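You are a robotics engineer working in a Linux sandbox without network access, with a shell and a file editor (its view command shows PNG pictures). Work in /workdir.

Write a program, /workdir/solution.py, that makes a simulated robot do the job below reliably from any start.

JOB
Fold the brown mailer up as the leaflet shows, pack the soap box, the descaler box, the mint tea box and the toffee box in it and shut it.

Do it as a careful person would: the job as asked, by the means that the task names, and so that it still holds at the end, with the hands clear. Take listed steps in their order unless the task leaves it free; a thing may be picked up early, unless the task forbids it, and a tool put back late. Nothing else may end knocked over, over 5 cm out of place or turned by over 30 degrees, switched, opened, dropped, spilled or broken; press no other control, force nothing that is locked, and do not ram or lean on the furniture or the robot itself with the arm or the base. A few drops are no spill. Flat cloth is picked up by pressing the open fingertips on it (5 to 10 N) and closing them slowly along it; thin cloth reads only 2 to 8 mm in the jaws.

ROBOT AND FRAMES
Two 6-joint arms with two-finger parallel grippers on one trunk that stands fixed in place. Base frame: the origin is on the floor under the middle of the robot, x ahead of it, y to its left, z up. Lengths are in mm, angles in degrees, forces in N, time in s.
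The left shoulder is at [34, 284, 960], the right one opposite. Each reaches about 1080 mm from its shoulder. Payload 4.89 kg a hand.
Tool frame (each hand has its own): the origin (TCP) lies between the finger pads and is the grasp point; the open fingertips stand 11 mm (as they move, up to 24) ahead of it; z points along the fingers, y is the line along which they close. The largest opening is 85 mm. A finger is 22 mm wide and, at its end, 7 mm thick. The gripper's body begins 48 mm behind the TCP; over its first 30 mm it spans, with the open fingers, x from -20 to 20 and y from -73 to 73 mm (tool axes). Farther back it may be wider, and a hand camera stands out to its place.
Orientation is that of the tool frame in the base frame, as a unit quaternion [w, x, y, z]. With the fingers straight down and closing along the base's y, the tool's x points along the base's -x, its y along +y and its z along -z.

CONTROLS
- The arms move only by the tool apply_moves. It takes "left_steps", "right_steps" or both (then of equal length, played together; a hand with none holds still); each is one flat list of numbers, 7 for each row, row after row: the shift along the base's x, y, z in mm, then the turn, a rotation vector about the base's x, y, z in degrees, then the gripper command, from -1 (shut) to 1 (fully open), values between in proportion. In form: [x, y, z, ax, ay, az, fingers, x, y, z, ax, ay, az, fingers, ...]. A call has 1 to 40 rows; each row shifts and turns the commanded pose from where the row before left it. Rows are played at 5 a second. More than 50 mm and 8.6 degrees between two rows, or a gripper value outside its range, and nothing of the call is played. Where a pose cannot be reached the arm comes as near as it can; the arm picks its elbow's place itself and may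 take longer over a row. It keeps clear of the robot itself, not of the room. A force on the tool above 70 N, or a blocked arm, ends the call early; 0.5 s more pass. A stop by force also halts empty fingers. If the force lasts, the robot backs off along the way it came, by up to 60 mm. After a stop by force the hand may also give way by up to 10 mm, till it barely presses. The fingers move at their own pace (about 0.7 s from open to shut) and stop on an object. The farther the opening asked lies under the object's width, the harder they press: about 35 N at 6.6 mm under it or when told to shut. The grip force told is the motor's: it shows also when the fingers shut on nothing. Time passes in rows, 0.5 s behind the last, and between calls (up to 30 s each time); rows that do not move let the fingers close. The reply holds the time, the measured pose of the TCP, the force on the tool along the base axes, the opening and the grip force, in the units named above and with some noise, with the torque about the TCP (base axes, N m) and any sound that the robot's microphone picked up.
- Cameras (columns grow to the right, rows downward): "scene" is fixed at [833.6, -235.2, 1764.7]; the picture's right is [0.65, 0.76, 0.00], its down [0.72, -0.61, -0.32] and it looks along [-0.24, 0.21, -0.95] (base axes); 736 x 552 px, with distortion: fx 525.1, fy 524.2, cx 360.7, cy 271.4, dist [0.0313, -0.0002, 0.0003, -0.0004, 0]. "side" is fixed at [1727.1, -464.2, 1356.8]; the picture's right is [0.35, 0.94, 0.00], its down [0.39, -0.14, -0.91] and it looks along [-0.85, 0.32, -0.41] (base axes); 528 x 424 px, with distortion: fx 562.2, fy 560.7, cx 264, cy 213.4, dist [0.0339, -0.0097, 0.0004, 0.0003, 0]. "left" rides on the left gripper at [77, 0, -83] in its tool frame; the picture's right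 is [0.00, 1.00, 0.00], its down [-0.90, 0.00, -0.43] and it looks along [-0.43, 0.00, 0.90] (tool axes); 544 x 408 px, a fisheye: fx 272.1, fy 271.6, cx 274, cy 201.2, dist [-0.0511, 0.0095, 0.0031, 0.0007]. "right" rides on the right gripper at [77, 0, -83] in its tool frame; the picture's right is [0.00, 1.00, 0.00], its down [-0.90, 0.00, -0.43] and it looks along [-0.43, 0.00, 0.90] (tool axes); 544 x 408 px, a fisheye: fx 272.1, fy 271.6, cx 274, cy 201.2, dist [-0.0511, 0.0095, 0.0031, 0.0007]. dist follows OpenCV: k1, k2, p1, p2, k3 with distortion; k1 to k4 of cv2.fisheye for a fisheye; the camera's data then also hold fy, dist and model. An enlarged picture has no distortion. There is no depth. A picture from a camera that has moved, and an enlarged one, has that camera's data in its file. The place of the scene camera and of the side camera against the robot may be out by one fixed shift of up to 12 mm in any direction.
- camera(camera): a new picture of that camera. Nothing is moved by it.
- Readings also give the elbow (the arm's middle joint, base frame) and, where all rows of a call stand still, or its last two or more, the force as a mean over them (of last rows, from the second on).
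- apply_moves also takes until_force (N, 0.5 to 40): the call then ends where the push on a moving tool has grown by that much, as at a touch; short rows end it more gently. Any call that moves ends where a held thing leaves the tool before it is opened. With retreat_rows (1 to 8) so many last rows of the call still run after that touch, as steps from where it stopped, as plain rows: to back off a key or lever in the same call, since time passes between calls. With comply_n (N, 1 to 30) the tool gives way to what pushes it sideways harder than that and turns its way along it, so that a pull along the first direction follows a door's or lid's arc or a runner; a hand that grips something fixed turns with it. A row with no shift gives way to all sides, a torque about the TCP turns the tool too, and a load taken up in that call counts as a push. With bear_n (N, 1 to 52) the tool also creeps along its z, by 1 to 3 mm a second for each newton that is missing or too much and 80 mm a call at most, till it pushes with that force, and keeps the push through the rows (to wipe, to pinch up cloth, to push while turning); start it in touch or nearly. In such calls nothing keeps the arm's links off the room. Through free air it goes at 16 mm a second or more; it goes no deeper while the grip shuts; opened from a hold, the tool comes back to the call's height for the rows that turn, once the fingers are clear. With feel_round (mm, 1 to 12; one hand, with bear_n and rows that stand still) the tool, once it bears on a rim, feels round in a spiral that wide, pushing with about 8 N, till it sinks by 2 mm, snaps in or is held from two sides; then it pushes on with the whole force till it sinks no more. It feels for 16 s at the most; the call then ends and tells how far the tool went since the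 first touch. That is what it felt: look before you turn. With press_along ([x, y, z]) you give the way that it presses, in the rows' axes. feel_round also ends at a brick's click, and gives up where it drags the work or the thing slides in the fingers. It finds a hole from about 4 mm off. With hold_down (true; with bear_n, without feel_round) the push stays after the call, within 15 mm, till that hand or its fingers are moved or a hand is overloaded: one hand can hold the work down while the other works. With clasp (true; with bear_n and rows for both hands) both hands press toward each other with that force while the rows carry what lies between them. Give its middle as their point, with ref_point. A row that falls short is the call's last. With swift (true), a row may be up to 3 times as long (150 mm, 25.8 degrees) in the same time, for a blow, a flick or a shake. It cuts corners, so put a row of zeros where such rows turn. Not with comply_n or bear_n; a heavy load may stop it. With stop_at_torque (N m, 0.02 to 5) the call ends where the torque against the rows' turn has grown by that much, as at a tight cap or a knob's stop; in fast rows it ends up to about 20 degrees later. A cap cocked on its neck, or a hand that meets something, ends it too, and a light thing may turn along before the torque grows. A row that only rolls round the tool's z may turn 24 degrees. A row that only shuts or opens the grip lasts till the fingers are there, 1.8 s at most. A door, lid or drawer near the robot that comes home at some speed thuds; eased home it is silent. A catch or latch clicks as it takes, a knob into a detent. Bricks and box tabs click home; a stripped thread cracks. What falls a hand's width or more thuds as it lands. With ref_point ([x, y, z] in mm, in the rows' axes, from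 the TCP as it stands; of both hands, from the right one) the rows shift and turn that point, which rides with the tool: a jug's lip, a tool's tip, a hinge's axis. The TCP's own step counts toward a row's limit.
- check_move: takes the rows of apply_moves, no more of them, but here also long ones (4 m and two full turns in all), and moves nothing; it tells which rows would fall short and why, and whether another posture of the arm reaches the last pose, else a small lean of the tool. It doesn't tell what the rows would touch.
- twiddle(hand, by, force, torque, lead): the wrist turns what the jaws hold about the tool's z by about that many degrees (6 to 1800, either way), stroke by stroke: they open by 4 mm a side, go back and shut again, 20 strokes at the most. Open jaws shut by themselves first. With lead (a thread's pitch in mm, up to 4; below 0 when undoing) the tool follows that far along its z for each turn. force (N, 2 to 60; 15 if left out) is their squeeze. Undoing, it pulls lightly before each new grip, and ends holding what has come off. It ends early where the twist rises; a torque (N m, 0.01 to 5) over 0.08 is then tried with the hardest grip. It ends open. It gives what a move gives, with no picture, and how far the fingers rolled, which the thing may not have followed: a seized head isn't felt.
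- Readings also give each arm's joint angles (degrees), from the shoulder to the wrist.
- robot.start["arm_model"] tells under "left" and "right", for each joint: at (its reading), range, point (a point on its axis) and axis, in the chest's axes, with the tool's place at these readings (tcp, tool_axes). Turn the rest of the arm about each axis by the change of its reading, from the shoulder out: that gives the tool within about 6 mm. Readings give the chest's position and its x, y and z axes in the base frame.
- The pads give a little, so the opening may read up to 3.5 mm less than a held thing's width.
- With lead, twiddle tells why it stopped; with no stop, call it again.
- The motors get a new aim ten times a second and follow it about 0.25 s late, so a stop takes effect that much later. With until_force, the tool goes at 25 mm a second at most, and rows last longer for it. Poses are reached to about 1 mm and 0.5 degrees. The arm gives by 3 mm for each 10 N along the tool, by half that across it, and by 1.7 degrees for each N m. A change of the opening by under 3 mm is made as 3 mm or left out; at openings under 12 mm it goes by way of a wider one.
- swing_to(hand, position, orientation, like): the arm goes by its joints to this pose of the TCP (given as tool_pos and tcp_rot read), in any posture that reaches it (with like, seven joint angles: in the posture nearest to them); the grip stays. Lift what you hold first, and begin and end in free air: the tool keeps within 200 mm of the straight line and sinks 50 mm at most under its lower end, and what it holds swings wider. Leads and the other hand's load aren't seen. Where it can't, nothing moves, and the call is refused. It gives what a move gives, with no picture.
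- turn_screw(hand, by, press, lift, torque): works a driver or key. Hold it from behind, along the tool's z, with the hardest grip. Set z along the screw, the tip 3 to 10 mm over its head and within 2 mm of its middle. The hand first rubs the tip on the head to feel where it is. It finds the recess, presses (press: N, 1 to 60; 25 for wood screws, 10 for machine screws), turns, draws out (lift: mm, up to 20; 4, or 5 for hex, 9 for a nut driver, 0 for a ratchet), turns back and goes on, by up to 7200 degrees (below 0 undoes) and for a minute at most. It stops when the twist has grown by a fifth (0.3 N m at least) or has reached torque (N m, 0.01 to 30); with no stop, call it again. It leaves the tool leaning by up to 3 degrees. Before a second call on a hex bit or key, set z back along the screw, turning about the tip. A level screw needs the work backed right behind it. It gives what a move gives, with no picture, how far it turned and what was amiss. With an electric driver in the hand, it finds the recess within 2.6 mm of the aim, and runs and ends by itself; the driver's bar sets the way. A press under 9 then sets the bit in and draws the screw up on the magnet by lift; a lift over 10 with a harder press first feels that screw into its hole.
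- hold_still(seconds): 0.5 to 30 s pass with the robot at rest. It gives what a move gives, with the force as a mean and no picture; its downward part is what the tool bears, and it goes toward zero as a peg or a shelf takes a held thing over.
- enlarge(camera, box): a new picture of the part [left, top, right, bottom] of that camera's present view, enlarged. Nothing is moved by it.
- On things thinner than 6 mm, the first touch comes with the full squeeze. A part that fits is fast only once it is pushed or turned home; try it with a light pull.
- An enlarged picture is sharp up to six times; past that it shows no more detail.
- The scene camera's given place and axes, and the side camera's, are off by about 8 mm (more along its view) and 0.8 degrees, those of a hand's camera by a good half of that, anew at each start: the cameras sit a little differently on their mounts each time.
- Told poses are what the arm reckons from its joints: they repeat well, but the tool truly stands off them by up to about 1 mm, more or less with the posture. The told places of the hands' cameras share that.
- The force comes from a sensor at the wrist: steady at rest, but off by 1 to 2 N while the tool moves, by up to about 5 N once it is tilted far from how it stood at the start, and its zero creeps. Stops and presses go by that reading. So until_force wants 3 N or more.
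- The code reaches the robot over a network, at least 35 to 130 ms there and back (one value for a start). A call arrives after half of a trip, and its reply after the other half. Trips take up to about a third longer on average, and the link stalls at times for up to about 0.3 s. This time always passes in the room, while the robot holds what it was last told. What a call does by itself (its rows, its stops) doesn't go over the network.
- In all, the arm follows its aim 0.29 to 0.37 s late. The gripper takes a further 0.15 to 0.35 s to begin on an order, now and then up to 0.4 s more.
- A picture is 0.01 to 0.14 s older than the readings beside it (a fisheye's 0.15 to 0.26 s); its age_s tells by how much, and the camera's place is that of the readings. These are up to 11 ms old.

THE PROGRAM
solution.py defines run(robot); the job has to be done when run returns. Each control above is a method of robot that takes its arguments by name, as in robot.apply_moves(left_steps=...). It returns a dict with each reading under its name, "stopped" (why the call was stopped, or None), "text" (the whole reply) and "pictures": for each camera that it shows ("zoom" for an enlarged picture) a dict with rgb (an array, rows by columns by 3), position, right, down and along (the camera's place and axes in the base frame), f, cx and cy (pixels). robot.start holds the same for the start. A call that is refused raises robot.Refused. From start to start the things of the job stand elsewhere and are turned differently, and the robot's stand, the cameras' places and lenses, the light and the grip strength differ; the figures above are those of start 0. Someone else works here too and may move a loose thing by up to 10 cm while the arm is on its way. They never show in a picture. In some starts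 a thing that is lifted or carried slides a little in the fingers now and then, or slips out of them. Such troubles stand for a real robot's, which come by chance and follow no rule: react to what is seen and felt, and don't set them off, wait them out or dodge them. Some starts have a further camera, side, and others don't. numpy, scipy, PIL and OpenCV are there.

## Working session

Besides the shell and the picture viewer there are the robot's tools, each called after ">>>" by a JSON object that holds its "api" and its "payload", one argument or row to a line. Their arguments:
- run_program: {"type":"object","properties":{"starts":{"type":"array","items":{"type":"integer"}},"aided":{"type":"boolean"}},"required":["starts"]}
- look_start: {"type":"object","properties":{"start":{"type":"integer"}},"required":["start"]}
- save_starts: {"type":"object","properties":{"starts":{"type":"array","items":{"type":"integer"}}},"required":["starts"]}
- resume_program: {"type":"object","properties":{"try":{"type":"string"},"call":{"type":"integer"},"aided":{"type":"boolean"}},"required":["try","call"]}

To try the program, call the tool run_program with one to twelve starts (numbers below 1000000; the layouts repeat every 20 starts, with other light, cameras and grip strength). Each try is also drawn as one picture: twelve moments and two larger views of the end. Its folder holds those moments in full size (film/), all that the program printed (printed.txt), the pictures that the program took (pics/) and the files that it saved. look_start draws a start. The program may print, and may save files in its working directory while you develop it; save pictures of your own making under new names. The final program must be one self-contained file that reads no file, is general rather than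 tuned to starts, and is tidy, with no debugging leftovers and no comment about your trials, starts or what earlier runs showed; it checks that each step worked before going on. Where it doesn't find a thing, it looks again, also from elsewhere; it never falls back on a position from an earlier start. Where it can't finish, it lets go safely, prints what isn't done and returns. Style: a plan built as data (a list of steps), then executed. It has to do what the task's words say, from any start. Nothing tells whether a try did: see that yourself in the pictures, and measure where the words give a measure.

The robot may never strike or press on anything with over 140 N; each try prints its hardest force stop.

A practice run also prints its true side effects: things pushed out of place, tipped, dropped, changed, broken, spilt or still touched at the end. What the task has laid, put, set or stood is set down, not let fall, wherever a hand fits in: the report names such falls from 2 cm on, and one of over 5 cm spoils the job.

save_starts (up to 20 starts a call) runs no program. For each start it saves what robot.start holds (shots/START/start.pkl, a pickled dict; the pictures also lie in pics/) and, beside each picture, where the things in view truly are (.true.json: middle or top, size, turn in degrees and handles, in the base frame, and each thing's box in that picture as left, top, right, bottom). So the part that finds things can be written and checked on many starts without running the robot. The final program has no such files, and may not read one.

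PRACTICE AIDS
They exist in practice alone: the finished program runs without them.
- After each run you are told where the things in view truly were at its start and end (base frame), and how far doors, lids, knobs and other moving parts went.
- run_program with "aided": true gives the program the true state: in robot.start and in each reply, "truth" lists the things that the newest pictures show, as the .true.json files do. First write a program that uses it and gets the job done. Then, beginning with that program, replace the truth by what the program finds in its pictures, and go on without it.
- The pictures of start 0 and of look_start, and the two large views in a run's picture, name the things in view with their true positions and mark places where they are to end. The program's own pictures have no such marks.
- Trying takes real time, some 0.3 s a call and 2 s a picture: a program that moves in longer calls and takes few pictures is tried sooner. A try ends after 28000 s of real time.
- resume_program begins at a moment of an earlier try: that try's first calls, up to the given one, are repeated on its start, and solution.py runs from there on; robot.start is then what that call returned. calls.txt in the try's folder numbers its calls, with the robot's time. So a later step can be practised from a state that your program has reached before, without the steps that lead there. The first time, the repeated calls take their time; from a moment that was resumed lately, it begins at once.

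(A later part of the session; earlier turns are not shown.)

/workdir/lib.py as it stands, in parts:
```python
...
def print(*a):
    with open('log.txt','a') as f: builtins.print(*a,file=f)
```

View /workdir/mine/grip.png

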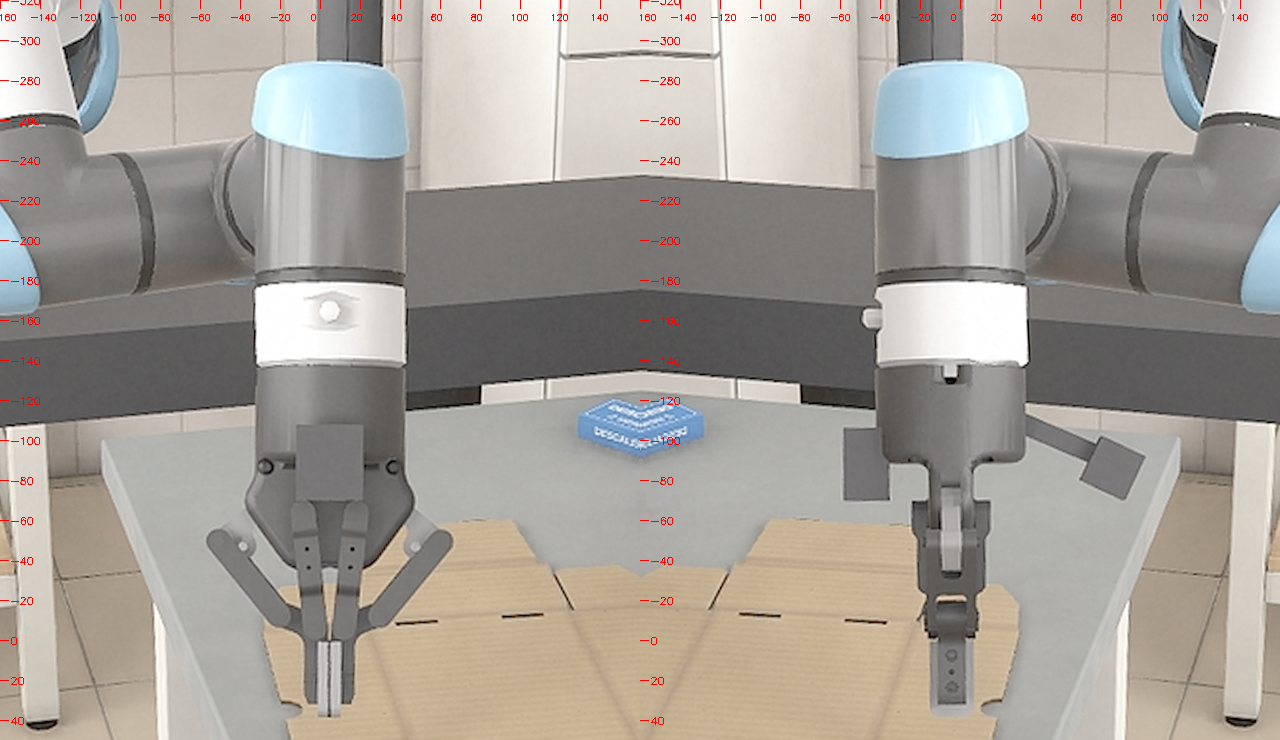

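```bash
cd /workdir
cat > sim.py <<'E'
"""My own rough model of the mailer and two floating hands, with a robot-like API."""
import numpy as np, mujoco, pickle, cv2, copy
from scipy.spatial.transform import Rotation as Rot
from PIL import Image
H=('left','right')
def rect(x0,x1,y0,y1): return [(x0,y0),(x1,y0),(x1,y1),(x0,y1)]
EAR=[(94.8,62),(145,62),(148.8,66),(148.8,101.5),(124,115),(94.8,117.3)]
WING=[(87.2,122.7),(95,124),(105,129),(114,137),(122,146),(130,157),(138.4,171),(138.4,209.5),(87.2,227.5)]
TU=[(82.3,234.7),(82.3,266),(80.5,275),(75.5,283),(68,288),(59,289.7)]
PAN={'base':(None,(0,0),None,rect(-98.1,98.1,-59,59),0),
 'front wall':('base',(0,-59),(-1,0),rect(-94.8,94.8,-119.1,-59),190),'back wall':('base',(0,59),(1,0),rect(-94.8,94.8,59,120),190),
 'lid':('back wall',(0,120),(1,0),rect(-87.2,87.2,120,234.7),174),'tuck flap':('lid',(0,234.7),(1,0),TU+[(-x,y) for x,y in TU[::-1]],165)}
for n,s in(('left',-1),('right',1)):
    m=lambda P,t=1:[(s*x,t*y) for x,y in P]
    PAN[n+' front ear']=('front wall',(s*94.8,-90),(0,-s),m(EAR,-1),55);PAN[n+' back ear']=('back wall',(s*94.8,90),(0,-s),m(EAR),55)
    PAN[n+' lid wing']=('lid',(s*87.2,175),(0,-s),m(WING),105)
    PAN[n+' outer wall']=('base',(s*98.1,0),(0,-s),m([(98.1,-58.5),(104,-60.3),(159.2,-60.3),(159.2,60.3),(104,60.3),(98.1,58.5)]),118)
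    PAN[n+' wall top']=(n+' outer wall',(s*159.2,0),(0,-s),m(rect(159.2,166,-56,56)),112)
    PAN[n+' inner wall']=(n+' wall top',(s*166,0),(0,-s),m([(166,-55.7),(223.8,-53),(223.8,53),(166,55.7)]),111)
ITEMS={'soap':(68,42,18),'descaler':(70,40,17),'mint tea':(70,44,18),'toffee':(66,40,17)}
f=lambda *v:' '.join('%g'%(a/1000) for a in v)
def box(x0,x1,y0,y1,z0,z1,name,extra=''):
    return f'<geom name="{name}" type="box" pos="{f((x0+x1)/2,(y0+y1)/2,(z0+z1)/2)}" size="{f(abs(x1-x0)/2,abs(y1-y0)/2,abs(z1-z0)/2)}" {extra}/>'
def bar(a,b,hx,r,name,extra):
    a=np.array(a,float);b=np.array(b,float);d=b-a;c=(a+b)/2
    return f'<geom name="{name}" type="box" pos="{f(0,*c)}" size="{f(hx,np.linalg.norm(d)/2+r*.7,r)}" euler="{np.arctan2(d[1],d[0])} 0 0" {extra}/>'
def xml(mu,pad):
    meshes=''
    def body(n):
        nonlocal meshes
        par,o,ax,P,L=PAN[n];po=PAN[par][1] if par else (0,0)
        meshes+=f'<mesh name="{n}" vertex="{" ".join(f(x-o[0],y-o[1],z) for x,y in P for z in(-1.5,1.5))}"/>'
        j=f'<joint name="{n}" axis="{ax[0]} {ax[1]} 0" range="-2 3.05" damping="{L*3e-5}" armature="2e-5"/>' if par else '<freejoint name="base"/>'
        return f'<body name="{n}" pos="{f(o[0]-po[0],o[1]-po[1],0)}">{j}<geom name="{n}" type="mesh" mesh="{n}" density="170" contype="1" conaffinity="15" friction="{mu}" rgba=".8 .63 .42 1"/>'+''.join(body(k) for k in PAN if PAN[k][0]==n)+'</body>'
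    B=body('base');G='';EQ=''
    for h,ct in zip(H,(2,4)):
        e=f'contype="{ct}" conaffinity="{15-ct}" mass="0.02" rgba=".35 .35 {.35 if ct==2 else .5} 1" friction="0.7"';ep=e.replace('0.7',str(pad))
        G+=f'<body name="{h}" gravcomp="1"><freejoint name="{h}"/><inertial pos="0 0 0" mass="2" diaginertia=".02 .02 .02"/>'
        G+=f'<geom name="{h}_body" type="cylinder" fromto="{f(0,0,-104,0,0,-304)}" size=".039" {e}/>'+box(-53,-31,-16,16,-120,-84,h+'_block',e)+box(66,98,-14,14,-116,-84,h+'_cam',e)+box(36,70,-5,5,-126,-104,h+'_stalk',e)+box(-15,15,-40,40,-104,-75,h+'_palm',e)+box(-15,15,-20,20,-75,-49,h+'_palm2',e)
        for s in(1,-1):
            n=f'{h}{"+" if s>0 else "-"}'
            G+=f'<body name="{n}l" pos="{f(0,s*13.2,-77)}">'+bar((0,0),(0,57.5),16,6,n+'link',e)+'</body>'
            G+=f'<body name="{n}c">'+bar((0,0),(0,-50),10,6,n+'coupler',e)+'</body>'
            G+=f'<body name="{n}f" gravcomp="1"><joint name="{n}" type="slide" axis="0 {s} 0" armature="1" damping="150" stiffness="10000"/>'+box(-11,11,0,s*7,-37.5,0,n+'pad',ep)+box(-7.5,7.5,s*7,s*13,-46,-6.5,n+'back',e)+'</body>'
        G+='</body>'
        for k,(L,r) in enumerate(((.055,.041),(.075,.041),(.06,.041),(.196,.042),(.212,.056))):
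            G+=f'<body name="{h}_arm{k}" mocap="true"><geom name="{h}_arm{k}" type="{"cylinder" if k<3 else "capsule"}" size="{r} {L}" contype="0" conaffinity="0" rgba=".6 .75 .9 1"/></body>'
    for i,(n,s) in enumerate(ITEMS.items()):
        G+=f'<body name="{n}"><freejoint name="{n}"/><geom name="{n}" type="box" size="{f(*np.array(s)/2)}" mass=".03" contype="1" conaffinity="15" friction="{mu}" rgba="{("1 .6 .7",".2 .4 .9",".2 .7 .3","1 .9 .2")[i]} 1"/></body>'
    G+=f'<body name="leaflet" mocap="true"><geom name="leaflet" type="box" size=".21 .16 .004" euler="{np.arctan2(265,185)} 0 0" contype="8" conaffinity="7" rgba="1 1 .9 1"/></body>'
    return f'''<mujoco><compiler angle="radian"/><option timestep="0.001" integrator="implicitfast" cone="elliptic" impratio="10" iterations="30"/>
<default><geom solref="0.004 1" solimp=".95 .99 .001"/></default><asset>{meshes}</asset>
<worldbody><geom name="table" type="plane" size="2 2 1" pos="0 0 .74" contype="8" conaffinity="7" friction=".4" rgba=".55 .58 .58 1"/>{B}{G}</worldbody></mujoco>'''
def tiplen(w): return np.sqrt(57.5**2-(w/2-5.6)**2)-33.1
class Arm:
    def __init__(s,m):
        k=[0,1,3,4,5,6];s.at=np.array(m['at'])[k];s.P=np.array(m['point'])[k]+[0,0,960];s.A=np.array(m['axis'])[k];s.rng=np.array(m['range'])[k]
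        s.t=np.array(m['tcp'])+[0,0,960];s.R=np.array(m['tool_axes']).T;s.q=s.at.copy()
    def fk(s,q):
        R=np.eye(3);t=np.zeros(3);P=[];A=[]
        for i in range(6):
            P.append(R@s.P[i]+t);A.append(R@s.A[i]);Q=cv2.Rodrigues(s.A[i]*np.radians(q[i]-s.at[i]))[0]
            t=t+R@(s.P[i]-Q@s.P[i]);R=R@Q
        return R@s.t+t,R@s.R,np.array(P),np.array(A)
    def ik(s,p,R):
        for _ in range(20):
            t,Q,P,A=s.fk(s.q);e=np.r_[(p-t)/300,cv2.Rodrigues(R@Q.T)[0].ravel()]
            if np.abs(e).max()<1e-3:break
            J=np.vstack([np.cross(A,t-P).T/300,A.T]);s.q=s.q+np.degrees(np.linalg.solve(J.T@J+1e-4*np.eye(6),J.T@e)).clip(-10,10)
        return P,A,np.abs(e).max()
class Sim:
    class Refused(Exception):pass
    def __init__(s,start=0,pose=(640,-105,0),leaf=(620,320),mu=.5,pad=1.0,items=None):
        s.m=m=mujoco.MjModel.from_xml_string(xml(mu,pad));s.d=d=mujoco.MjData(m)
        st=pickle.load(open(f'shots/{start}/start.pkl','rb'));s.am=st['arm_model']
        s.S=dict(cmd={},w={h:85. for h in H},wt={h:85. for h in H},set={n:0. for n in PAN if n!='base'},latch={h:False for h in H},arm={h:Arm(st['arm_model'][h]) for h in H})
        d.joint('base').qpos[:]=[pose[0]/1e3,pose[1]/1e3,.7415,np.cos(np.radians(pose[2]/2)),0,0,np.sin(np.radians(pose[2]/2))]
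        d.mocap_pos[m.body('leaflet').mocapid[0]]=[leaf[0]/1e3,leaf[1]/1e3,.873]
        for n,p in zip(ITEMS,items or((300,-100),(300,50),(1000,-100),(1000,50))): d.joint(n).qpos[:3]=[p[0]/1e3,p[1]/1e3,.749]
        for h in H:
            d.joint(h).qpos[:]=[*np.array(st[h+'_tool_pos'])/1e3,*st[h+'_tcp_rot']];s.S['cmd'][h]=(np.array(st[h+'_tool_pos']),Rot.from_quat(st[h+'_tcp_rot'],scalar_first=True))
            for k in '+-': d.joint(h+k).qpos=.0425
            a=m.joint(h).dofadr[0];m.dof_damping[a:a+3]=150;m.dof_damping[a+3:a+6]=1.3
        s.names=list(s.S['set']);s.jid=np.array([m.joint(n).id for n in s.names]);s.qa=m.jnt_qposadr[s.jid];s.M0=np.array([PAN[n][4]*.00076 for n in s.names]);s.S['set']=np.zeros(len(s.jid))
        s.frames=[];s.touch={};s.near={};s.film=0;s.rown=0;s.sound=None
        s.run({},.1);s.start=s.reply()
    def save(s,n): pickle.dump((s.S,s.d.qpos.copy(),s.d.time,s.d.mocap_pos.copy()),open(f'mine/{n}.st','wb'))
    def load(s,n):
        s.S,s.d.qpos[:],s.d.time,s.d.mocap_pos[:]=pickle.load(open(f'mine/{n}.st','rb'));s.run({},.1);s.start=s.reply();s.touch={};s.near={}
    def ang(s,n): return np.degrees(s.d.joint(n).qpos[0])
    def slow(s,dt):
        m,d,S=s.m,s.d,s.S;t=np.degrees(d.qpos[s.qa]);z=S['set'];sg=np.where(np.abs(z)>.01,np.sign(z),np.sign(t));T=t*sg;Z=z*sg
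        Z=np.maximum(Z,(T-8)/1.8);Z=Z+np.maximum(0,.6*T-2-Z)*dt/6;Z=np.minimum(Z,T+12);S['set']=Z*sg
        m.jnt_stiffness[s.jid]=s.M0*(.75+.25*np.minimum(1,np.abs(Z)/10))/np.radians(8+.8*np.abs(Z));m.qpos_spring[s.qa]=np.radians(S['set'])
        for h in H:
            b=d.body(h+' inner wall');p=b.xpos+b.xmat.reshape(3,3)@[.059*(1 if h=='right' else -1),0,0];p=d.body('base').xmat.reshape(3,3).T@(p-d.body('base').xpos)*1e3
            if not S['latch'][h] and abs(abs(p[0])-91.3)<1.5 and p[2]<3.5 and s.ang(h+' wall top')>45: S['latch'][h]=True;s.sound='click'
            if S['latch'][h]:
                for k in(' outer wall',' wall top',' inner wall'):
                    j=m.joint(h+k);m.jnt_stiffness[j.id]=3;m.qpos_spring[j.qposadr]=np.pi/2
            S['w'][h]+=np.clip(S['wt'][h]-S['w'][h],-120*dt,120*dt)
            w=s.width(h);aim=max(S['w'][h] if S['wt'][h]>0 or S['w'][h]>0 or w<1 else -7,w-7)
            dy=w/2-5.6;dz=np.sqrt(57.5**2-dy**2)
            for k,sg in(('+',1),('-',-1)):
                m.qpos_spring[m.joint(h+k).qposadr]=aim/2e3;m.body(h+k+'f').pos[2]=tiplen(w)/1e3
                a=-sg*np.arctan2(dy,dz);m.body(h+k+'l').quat[:]=[np.cos(a/2),np.sin(a/2),0,0]
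                A=np.array([29.5+dy,-83+dz]);C=np.array([30.6,-83]);D=np.linalg.norm(A-C);u=(C-A)/D;x=(50**2-31.75**2+D*D)/(2*D);v=u*x+np.sqrt(2500-x*x)*np.array([-u[1],u[0]])
                a=sg*np.arctan2(v[0],-v[1]);b=m.body(h+k+'c');b.pos[:]=[0,sg*A[0]/1e3,A[1]/1e3];b.quat[:]=[np.cos(a/2),np.sin(a/2),0,0]
    def width(s,h): return max(0,(s.d.joint(h+'+').qpos[0]+s.d.joint(h+'-').qpos[0])*1e3)
    def force(s,h):
        a=s.m.joint(h).dofadr[0];return s.d.qfrc_constraint[a:a+3].copy()
    def run(s,row,T,stop=None,bear=None):
        m,d,S=s.m,s.d,s.S;n=max(1,int(round(T/.004)));e=np.zeros(3);J={h:d.joint(h) for h in H}
        P={h:S['cmd'][h][0].copy() for h in H};Q={h:S['cmd'][h][1].as_quat(scalar_first=True) for h in H}
        dq={h:Rot.from_rotvec(r[3:6]/n,degrees=True).as_quat(scalar_first=True) for h,r in row.items()};out=None
        for h,r in row.items(): S['wt'][h]=(r[6]+1)*42.5
        for i in range(n):
            if i%5==0: s.slow(.02)
            for h in H:
                if h in row:
                    P[h]+=row[h][:3]/n;mujoco.mju_mulQuat(Q[h],dq[h],Q[h].copy());F=s.force(h)
                    if bear: P[h]+=bear[1]*np.clip(2*(bear[0]+F@bear[1]),-25,25)*.004
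                    if np.linalg.norm(F)>70: out='force over 70'
                    if stop and -(F-stop[1][h])@row[h][:3]>stop[0]*np.linalg.norm(row[h][:3])+1e-9: out='the force on the tool changed by as much as was asked'
                j=J[h];j.qfrc_applied[:3]=4*(P[h]-j.qpos[:3]*1e3);mujoco.mju_subQuat(e,Q[h],j.qpos[3:]);j.qfrc_applied[3:]=34*e
            mujoco.mj_step(m,d,4)
            if out:break
        for h in H: S['cmd'][h]=(P[h],Rot.from_quat(Q[h],scalar_first=True))
        s.watch();return out
    def watch(s):
        m,d=s.m,s.d;F=np.zeros(6);now={}
        for i,c in enumerate(d.contact):
            a,b=m.geom(c.geom1).name,m.geom(c.geom2).name
            if m.geom_contype[c.geom2] in(2,4):a,b=b,a
            elif m.geom_contype[c.geom1] not in(2,4):continue
            mujoco.mj_contactForce(m,d,i,F);k=a[0].upper()+a.replace('left','').replace('right','')+'>'+ab(b);now[k]=now.get(k,0)+F[0]
        for k,v in now.items(): s.touch[k]=max(s.touch.get(k,0),v)
        for h in H:
            arm=s.S['arm'][h];P,A,e=arm.ik(s.S['cmd'][h][0],s.S['cmd'][h][1].as_matrix())
            s.near[h[0]+'lim']=min(s.near.get(h[0]+'lim',999),np.minimum(arm.q-arm.rng[:,0],arm.rng[:,1]-arm.q).min()*2 if e<.01 else -99,abs(arm.q[4])*1.5)
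            W=P[5]+A[5]*100;u=(P[4]-P[3])/127;v=(W-P[4])/100
            for k,(a,b) in enumerate(((W,P[4]),(P[4]-v*58,P[4]+v*92),(P[3]-u*55,P[3]+u*65),(P[2],P[3]),(P[1],P[2]+u*131))):
                i=m.body(f'{h}_arm{k}').mocapid[0];d.mocap_pos[i]=(a+b)/2e3;q=np.zeros(4);mujoco.mju_quatZ2Vec(q,b-a);d.mocap_quat[i]=q
        mujoco.mj_kinematics(m,d)
        G={h:[m.geom(h+k).id for k in('_arm0','_arm1','_arm2','_arm3','_arm4','_body','_cam','_block','+coupler','-coupler')] for h in H}
        def dist(k,A,B):
            s.near[k]=min(s.near.get(k,999),*[1e3*mujoco.mj_geomDistance(m,d,a,b,.1,None) for a in A for b in B])
        dist('arms',G['left'],G['right']);dist('leaf',G['left']+G['right'],[m.geom('leaflet').id]);dist('table',G['left']+G['right'],[0])
        dist('armcard',G['left'][:4]+G['right'][:4],[m.geom(n).id for n in('lid','tuck flap','left lid wing','right lid wing')])
        s.rown+=1
        if s.film and s.rown%s.film==0: s.snap()
    def apply_moves(s,left_steps=None,right_steps=None,until_force=None,bear_n=None,press_along=None,hold_down=False):
        R={h:np.reshape(x,(-1,7)) for h,x in zip(H,(left_steps,right_steps)) if x is not None};out=None;s.sound=None
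        for r in R.values(): assert len(r)<=40 and np.linalg.norm(r[:,:3],axis=1).max()<=50 and np.linalg.norm(r[:,3:6],axis=1).max()<=8.6,r
        stop=until_force and (until_force,{h:s.force(h) for h in R})
        for i in range(len(r)):
            row={h:R[h][i] for h in R};T=max(.2,max(np.linalg.norm(r[:3]) for r in row.values())/25) if stop else .2
            out=s.run(row,T,stop,bear_n and (bear_n,np.array(press_along,float)))
            if out:
                for h in R: s.S['cmd'][h]=(s.d.joint(h).qpos[:3]*1e3,s.S['cmd'][h][1])
                break
        s.run({},.3);s.d.time+=.4;return s.reply(out)
    def hold_still(s,seconds): s.run({},seconds);return s.reply()
    def reply(s,out=None):
        d=s.d;r=dict(stopped=out,text='',clock=d.time,pictures={},arm_model=s.am)
        if s.sound:r['sound']=s.sound
        for h in H:
            r[h+'_tool_pos']=list(d.joint(h).qpos[:3]*1e3);r[h+'_tcp_rot']=list(d.joint(h).qpos[3:]);r[h+'_force']=r[h+'_mean force']=list(s.force(h));r[h+'_gripper_width']=s.width(h)
            r[h+'_joint angles']=list(np.insert(s.S['arm'][h].q,2,0))
        T=[]
        for n,k in [('base','brown mailer')]+[(n,n+' box') for n in ITEMS]:
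            b=d.body(n);T.append(dict(name=k,centre=[round(float(x),1) for x in b.xpos*1e3],yaw=round(float(np.degrees(np.arctan2(b.xmat[3],b.xmat[0]))),1),tilt=round(np.degrees(np.arccos(min(1,b.xmat[8]))))))
        r['truth']=T+[dict(name='brown mailer '+n,now=s.ang(n)) for n in s.names];return r
    def report(s,tag=''):
        m=s.reply()['truth'][0]
        print(f'{tag} t={s.d.time:.0f}',m['centre'],m['yaw'],' '.join('%s=%d'%(ab(n),round(s.ang(n))) for n in s.names if abs(s.ang(n)-getattr(s,'prev',{}).get(n,0))>1.5),'|',
              ' '.join('%s:%.0f'%kv for kv in s.touch.items()),'|',' '.join('%s=%.0f'%kv for kv in s.near.items() if kv[1]<35));s.touch={};s.near={};s.prev={n:s.ang(n) for n in s.names}
    views=[(-60,30,900)];look=(0,0,70);span=.26
    def snap(s):
        m,d=s.m,s.d;W,Hh=300,250
        for az,el,D in s.views:
            az,el=np.radians([az,el]);c=d.body('base').xpos+np.array(s.look)/1e3;a=-np.array([np.cos(az)*np.cos(el),np.sin(az)*np.cos(el),np.sin(el)]);r=np.cross(a,[0,0,1]);r/=np.linalg.norm(r);dn=np.cross(a,r)
            U,V=np.meshgrid((np.arange(W)-W/2)/W*2*s.span,(np.arange(Hh)-Hh/2)/W*2*s.span);vec=a+U[...,None]*r+V[...,None]*dn;vec/=np.linalg.norm(vec,axis=2,keepdims=True)
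            gid=np.zeros(W*Hh,np.int32);dist=np.zeros(W*Hh);nrm=np.zeros(W*Hh*3)
            mujoco.mj_multiRay(m,d,c-a*D/1e3,vec.ravel(),None,1,-1,gid,dist,nrm,W*Hh,10)
            gid=gid.reshape(Hh,W);nrm=nrm.reshape(Hh,W,3);im=m.geom_rgba[gid,:3]*(.5+.5*np.abs(nrm@[.35,-.55,.75]))[...,None]*255
            im[1:][gid[1:]!=gid[:-1]]*=.55;im[:,1:][gid[:,1:]!=gid[:,:-1]]*=.55;im=np.ascontiguousarray(im.astype(np.uint8))
            cv2.putText(im,'%.1f'%d.time,(3,12),0,.4,(255,255,0));s.frames.append(im)
    def sheet(s,name='sim',cols=4,most=12):
        F=s.frames;k=len(s.views);n=len(F)//k
        if len(F)>most: F=[F[i*k+j] for i in np.linspace(0,n-1,most//k).round().astype(int) for j in range(k)]
        F=F+[F[0]*0]*(-len(F)%cols);Image.fromarray(np.vstack([np.hstack(F[i:i+cols]) for i in range(0,len(F),cols)])).save(f'mine/{name}.png');s.frames=[]
E
cat > t0.py <<'E'
import time
from sim import *
s=Sim();t=time.time();s.apply_moves(left_steps=[0,-15,-10,0,0,3,0]*10,right_steps=[10,10,-20,0,0,8,-1]*10);print(time.time()-t);s.report();s.views=[(-60,30,1500),(0,20,1500)];s.snap();print(time.time()-t);s.sheet(cols=2)
E
sed -i 's/^class Arm:/def ab(n): return "".join(w[0] for w in n.split()) if " " in n else n\nclass Arm:/' sim.py; python3 t0.py
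```

```text
0.33408570289611816
 t=3 [640.0, -105.0, 741.5] 0.0  |  | 
0.4031844139099121
```

View /workdir/mine/sim.png

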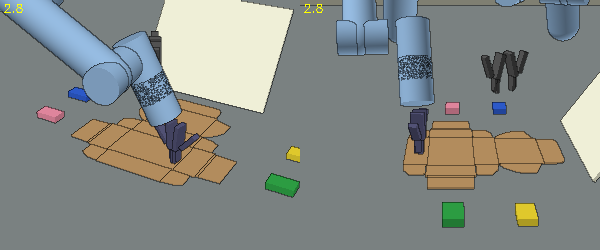

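```bash
cd /workdir && ls && cat lib.py && cat util.py
```

```text
exp.py
lib.py
mine
pics
runs
shots
sim.py
solution.py
start0
t0.py
util.py
import numpy as np
from scipy.spatial.transform import Rotation as Rot
H=('left','right')
def unit(v):
    v=np.asarray(v,float); return v/np.linalg.norm(v)
def sd(a): return np.sin(np.radians(a))
def cd(a): return np.cos(np.radians(a))
def ori(z,x):
    z=unit(z);x=np.asarray(x,float);x=unit(x-z*(x@z));return np.stack([x,np.cross(z,x),z],1)
def tiplen(w): return 11.0+np.sqrt(57.5**2-(w/2-5.6)**2)-44.1
class Rig:
    def __init__(s,robot):
        s.r=robot;s.last=robot.start;s.T={};s.n=0
        s.cmd={h:s.meas(h) for h in H}
        s.w={h:(0 if s.last[h+'_gripper_width']<4 else min(85,s.last[h+'_gripper_width'])) for h in H}
        s.see(s.last);s.o=np.zeros(3);s.M=np.eye(3)
    def see(s,r):
        s.now={}
        for t in r.get('truth') or []:
            k=t['name'].replace('brown mailer ','');s.T[k]=t;s.now[k]=t
    def frame(s,x=None,y=None,yaw=None):
        m=s.T.get('brown mailer')
        if x is None: x,y,yaw=m['centre'][0],m['centre'][1],m['yaw']
        s.o=np.array([x,y,740.]);s.M=Rot.from_euler('z',yaw,degrees=True).as_matrix()
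    def meas(s,h):
        q=s.last[h+'_tcp_rot'];return np.array(s.last[h+'_tool_pos'],float),Rot.from_quat([*q[1:],q[0]]).as_matrix()
    def tip(s,h,cmd=False):
        p,R=s.cmd[h] if cmd else s.meas(h);return s.M.T@(p+R[:,2]*tiplen(s.w[h])-s.o)
    def rot(s,h): return s.M.T@s.cmd[h][1]
    def force(s,h): return s.M.T@np.array(s.last[h+'_force'])
    def rows(s,h,way,v,w):
        p,R=s.cmd[h];g=s.w[h];segs=[]
        for q in way:
            tip,Q,g2=(list(q)+[None,None])[:3]
            g2=g if g2 is None else g2
            R2=R if Q is None else s.M@Q
            p2=s.o+s.M@np.asarray(tip,float)-R2[:,2]*tiplen(g2)
            rv=Rot.from_matrix(R2@R.T).as_rotvec(degrees=True)
            n=int(np.ceil(max(np.linalg.norm(p2-p)/v,np.linalg.norm(rv)/w,abs(g2-g)/25,1e-3)))
            segs.append((p2-p,rv,g,g2,n));p,R,g=p2,R2,g2
        return segs,(p,R),g
    def go(s,left=None,right=None,v=35,w=7,still=0,**kw):
        ways={h:x for h,x in zip(H,(left,right)) if x}
        S={h:s.rows(h,x,v,w) for h,x in ways.items()};rows={h:[] for h in S}
        for i in range(max(len(x) for x in ways.values())):
            n=max(S[h][0][i][4] for h in S if i<len(S[h][0]))
            for h in S:
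                d,rv,g,g2,_=S[h][0][i] if i<len(S[h][0]) else (np.zeros(3),np.zeros(3),S[h][2],S[h][2],0)
                rows[h]+=[[*(d/n),*(rv/n),(g+(g2-g)*(k+1)/n)/42.5-1] for k in range(n)]
        for h in S: rows[h]+=[[0]*6+[S[h][2]/42.5-1]]*still
        N=len(rows[h]);ok=True
        for i in range(0,N,40):
            s.last=s.r.apply_moves(**{h+'_steps':[round(float(a),4) for r in rows[h][i:i+40] for a in r] for h in S},**kw);s.n+=1
            s.see(s.last)
            if s.last['stopped']:
                print('   STOP',s.last['stopped'][:160]);ok=False;break
        for h in S:
            s.w[h]=S[h][2]
            s.cmd[h]=S[h][1] if ok and 'bear_n' not in kw and 'comply_n' not in kw else s.meas(h)
        return ok
    def log(s,tag=''):
        f=lambda v:'('+' '.join('%.1f'%a for a in v)+')'
        m=s.now.get('brown mailer')
        print('#%d'%s.n,tag,*[h[0].upper()+f(s.tip(h))+'F'+f(s.force(h)) for h in H],
              ' '.join('%s=%d'%(''.join(w[0] for w in k.split()),t['now']) for k,t in s.now.items() if abs(t.get('now',0))>=1),
              (m['centre'],m['yaw'],m['tilt']) if m else '')
    def zoom(s,cam,P=(0,0,30),half=160):
        c=s.cams[cam];d=s.o+s.M@np.array(P,float)-c['position'];z=d@c['along']
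        u=c['f']*(d@c['right'])/z+c['cx'];v=c['f']*(d@c['down'])/z+c['cy'];r=c['f']*half/z
        r=s.r.enlarge(camera=cam,box=[max(0,int(u-r)),max(0,int(v-.75*r)),int(u+r),int(v+.75*r)]);s.n+=1;s.see(r);return r
    def cam(s,cam):
        r=s.r.camera(camera=cam);s.n+=1;s.see(r);return r
import builtins
def print(*a):
    with open('log.txt','a') as f: builtins.print(*a,file=f)
import json,numpy as np,cv2
from PIL import Image
def load(p):
    c=json.load(open(p[:-4]+'.json'))
    for k in ('position','right','down','along'): c[k]=np.array(c[k])
    c['rgb']=np.array(Image.open(p).convert('RGB'))
    return c
def proj(c,P):
    P=np.asarray(P,float)-c['position']
    x=P@c['right'];y=P@c['down'];z=P@c['along']
    m=c.get('model')
    if m=='fisheye':
        r=np.hypot(x,y)+1e-9;t=np.arctan2(r,z);k=c['dist']
        td=t*(1+k[0]*t**2+k[1]*t**4+k[2]*t**6+k[3]*t**8);u=x/r*td;v=y/r*td
    else:
        u=x/z;v=y/z
        if m:
            k=c['dist'];r2=u*u+v*v;g=1+k[0]*r2+k[1]*r2**2+k[4]*r2**3
            u,v=u*g+2*k[2]*u*v+k[3]*(r2+2*u*u),v*g+k[2]*(r2+2*v*v)+2*k[3]*u*v
    return np.stack([c['f']*u+c['cx'],c.get('fy',c['f'])*v+c['cy']],-1)
def sample(c,P):
    uv=proj(c,P).astype(np.float32)
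    return cv2.remap(c['rgb'],uv[...,0],uv[...,1],cv2.INTER_CUBIC)
def ray(c,uv):
    uv=np.asarray(uv,float).reshape(-1,1,2);K=np.array([[c['f'],0,c['cx']],[0,c.get('fy',c['f']),c['cy']],[0,0,1]]);m=c.get('model')
    n=cv2.fisheye.undistortPoints(uv,K,np.array(c['dist'])) if m=='fisheye' else cv2.undistortPoints(uv,K,np.array(c['dist']) if m else None)
    n=n.reshape(-1,2);return n[:,:1]*c['right']+n[:,1:]*c['down']+c['along']
def onz(c,uv,z=740):
    d=ray(c,uv);return c['position']+d*((z-c['position'][2])/d[:,2:])
```

View /workdir/start0/pics/000_scene.png

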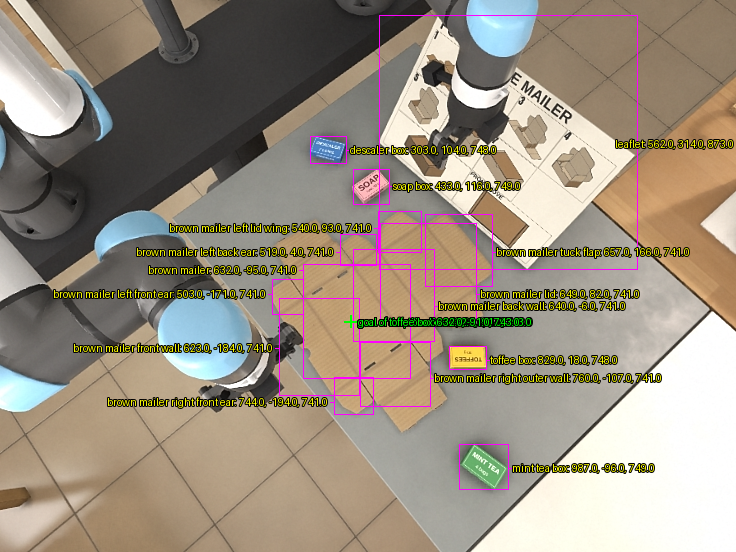

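```bash
cd /workdir && ls mine runs runs/*/pics | head -120; cat exp.py; cat shots/0/pics/*scene.true.json | head -c 5000
```

```text
mine:
all0.png
all1.png
all2.png
all3.png
all4.png
blank.png
blank_raw.png
grip.png
leaf.png
sim.png

runs:
002_start0
003_start0
004_start16
005_start16
005_start9
006_start15
006_start16
006_start4
006_start9
007_start15
007_start16
007_start9
008_start0
008_start4

runs/002_start0/pics:
000_left.json
000_left.png
000_right.json
000_right.png
000_scene.json
000_scene.png
000_side.json
000_side.png
002_zoom.json
002_zoom.png
003_zoom.json
003_zoom.png
004_zoom.json
004_zoom.png
005_zoom.json
005_zoom.png

runs/003_start0/pics:
000_left.json
000_left.png
000_right.json
000_right.png
000_scene.json
000_scene.png
000_side.json
000_side.png
002_zoom.json
002_zoom.png
003_zoom.json
003_zoom.png
004_zoom.json
004_zoom.png
005_zoom.json
005_zoom.png
006_zoom.json
006_zoom.png
007_zoom.json
007_zoom.png
008_zoom.json
008_zoom.png
009_zoom.json
009_zoom.png
010_zoom.json
010_zoom.png
011_zoom.json
011_zoom.png

runs/004_start16/pics:
000_left.json
000_left.png
000_right.json
000_right.png
000_scene.json
000_scene.png
000_side.json
000_side.png
012_zoom.json
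012_zoom.png
022_zoom.json
022_zoom.png
046_zoom.json
046_zoom.png

runs/005_start16/pics:
000_left.json
000_left.png
000_right.json
000_right.png
000_scene.json
000_scene.png
000_side.json
000_side.png
008_zoom.json
008_zoom.png
023_zoom.json
023_zoom.png

runs/005_start9/pics:
000_left.json
000_left.png
000_right.json
000_right.png
000_scene.json
000_scene.png
000_side.json
000_side.png
011_zoom.json
011_zoom.png
026_zoom.json
026_zoom.png

def run(robot):
    g=Rig(robot);g.cams=robot.start['pictures'];g.frame()
    A=g.o[0]>660
    g.frame(800,-200 if A else -238,0)
    if A: R=ori([0,0,-1],[-1,0,0]);D=((3,7),(9,13),(16,15),(25,19),(35,23),(45,28),(60,40),(85,62))
    else:
        c=g.cams['side'];P=np.array([-100,30,40]);d=unit(c['position']-(g.o+P+[0,0,100]))
        z=unit(np.array([0,0,-1.])+d*d[2]);side=np.cross(z,d)
        for x in (-d,side):
            g.go(right=[(P,ori(z,x),0)],v=45,w=8);print(g.last['right_tool_pos'],g.last['right_tcp_rot'])
            g.zoom('side',P-z*170,260)
        R=ori([0,0,-1],[0,-1,0]);D=((3,11),(35,11),(45,13),(60,18),(90,20),(110,60),(130,60))
    y0=0
    g.go(right=[((0,-30,60),R,0)],v=45,w=8)
    for i,(d,h) in enumerate(D):
        y=y0-h-(18 if i==0 else 9 if d<100 else 22)
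        g.go(right=[((0,y,g.tip('right',1)[2]),),((0,y,-d),)])
        g.go(right=[((0,y0+5,-d),)],v=3,until_force=3);t=g.tip('right');print(d,t.round(1))
        if i==0:y0=t[1]+h
    g.go(right=[(t+[0,-30,0],)])
{"time_s": 0.0, "things": [{"name": "brown mailer", "centre": [632.0, -95.0, 741.0], "size": [196.0, 118.0, 3.0], "yaw": -5.0, "tilt": 0, "foot_top_z": [740.0, 743.0], "box": [303, 264, 410, 378]}, {"name": "soap box", "centre": [433.0, 116.0, 749.0], "size": [68.0, 42.0, 18.0], "yaw": 87.0, "tilt": 0, "foot_top_z": [740.0, 758.0], "box": [353, 169, 389, 204]}, {"name": "brown mailer inside", "top": [632.0, -91.0, 743.0], "size": [152.0, 91.0], "yaw": -5.0}, {"name": "descaler box", "centre": [303.0, 104.0, 748.0], "size": [70.0, 40.0, 17.0], "yaw": 34.0, "tilt": 0, "foot_top_z": [740.0, 757.0], "box": [310, 136, 346, 163]}, {"name": "mint tea box", "centre": [987.0, -96.0, 749.0], "size": [70.0, 44.0, 18.0], "yaw": 14.0, "tilt": 0, "foot_top_z": [740.0, 758.0], "box": [459, 444, 508, 489]}, {"name": "toffee box", "centre": [829.0, 18.0, 748.0], "size": [66.0, 40.0, 17.0], "yaw": -130.0, "tilt": 0, "foot_top_z": [740.0, 757.0], "box": [449, 346, 486, 369]}, {"name": "leaflet", "centre": [562.0, 314.0, 873.0], "size": [420.0, 193.0, 265.0], "yaw": 5.0, "tilt": 0, "foot_top_z": [740.0, 1005.0], "box": [379, 15, 637, 269]}, {"name": "brown mailer tuck flap", "centre": [657.0, 166.0, 741.0], "handles": [[658.0, 184.0, 741.0]], "moves": "turns", "axis": [1.0, -0.1, 0.0], "pivot": [654.0, 139.0, 741.0], "now": -0.0, "shut_open": [90.0, 0.0], "box": [425, 214, 492, 286]}, {"name": "brown mailer left lid wing", "centre": [540.0, 93.0, 741.0], "handles": [[519.0, 107.0, 741.0]], "moves": "turns", "axis": [0.1, 1.0, 0.0], "pivot": [562.0, 88.0, 741.0], "now": 0.0, "shut_open":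 [90.0, 0.0], "box": [378, 211, 421, 252]}, {"name": "brown mailer front wall", "centre": [623.0, -184.0, 741.0], "moves": "turns", "axis": [-1.0, 0.1, 0.0], "pivot": [626.0, -154.0, 741.0], "now": 0.0, "shut_open": [90.0, 0.0], "box": [279, 298, 359, 395]}, {"name": "brown mailer right front ear", "centre": [744.0, -194.0, 741.0], "handles": [[765.0, -192.0, 741.0]], "moves": "turns", "axis": [-0.1, -1.0, 0.0], "pivot": [717.0, -194.0, 741.0], "now": -0.0, "shut_open": [90.0, 0.0], "box": [334, 377, 373, 414]}, {"name": "brown mailer lid", "centre": [649.0, 82.0, 741.0], "moves": "turns", "axis": [1.0, -0.1, 0.0], "pivot": [643.0, 24.0, 741.0], "now": -0.0, "shut_open": [90.0, 0.0], "box": [380, 223, 476, 320]}, {"name": "brown mailer left front ear", "centre": [503.0, -171.0, 741.0], "handles": [[482.0, -165.0, 741.0]], "moves": "turns", "axis": [0.1, 1.0, 0.0], "pivot": [528.0, -176.0, 741.0], "now": -0.0, "shut_open": [90.0, 0.0], "box": [272, 279, 303, 314]}, {"name": "brown mailer left back ear", "centre": [519.0, 4.0, 741.0], "handles": [[498.0, 2.0, 741.0]], "moves": "turns", "axis": [0.1, 1.0, 0.0], "pivot": [546.0, 4.0, 741.0], "now": 0.0, "shut_open": [90.0, 0.0], "box": [340, 234, 376, 265]}, {"name": "brown mailer back wall", "centre": [640.0, -6.0, 741.0], "moves": "turns", "axis": [1.0, -0.1, 0.0], "pivot": [637.0, -36.0, 741.0], "now": -0.0, "shut_open": [90.0, 0.0], "box": [353, 249, 434, 341]}, {"name": "brown mailer right outer wall", "centre": [760.0, -107.0, 741.0], "moves": "turns", "axis": [-0.1, -1.0, 0.0], "pivot": [729.0, -104.0, 741.0], "now": -0.0, "shut_open": [90.0, 0.0], "box": [360, 342, 430, 406]}]}
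```

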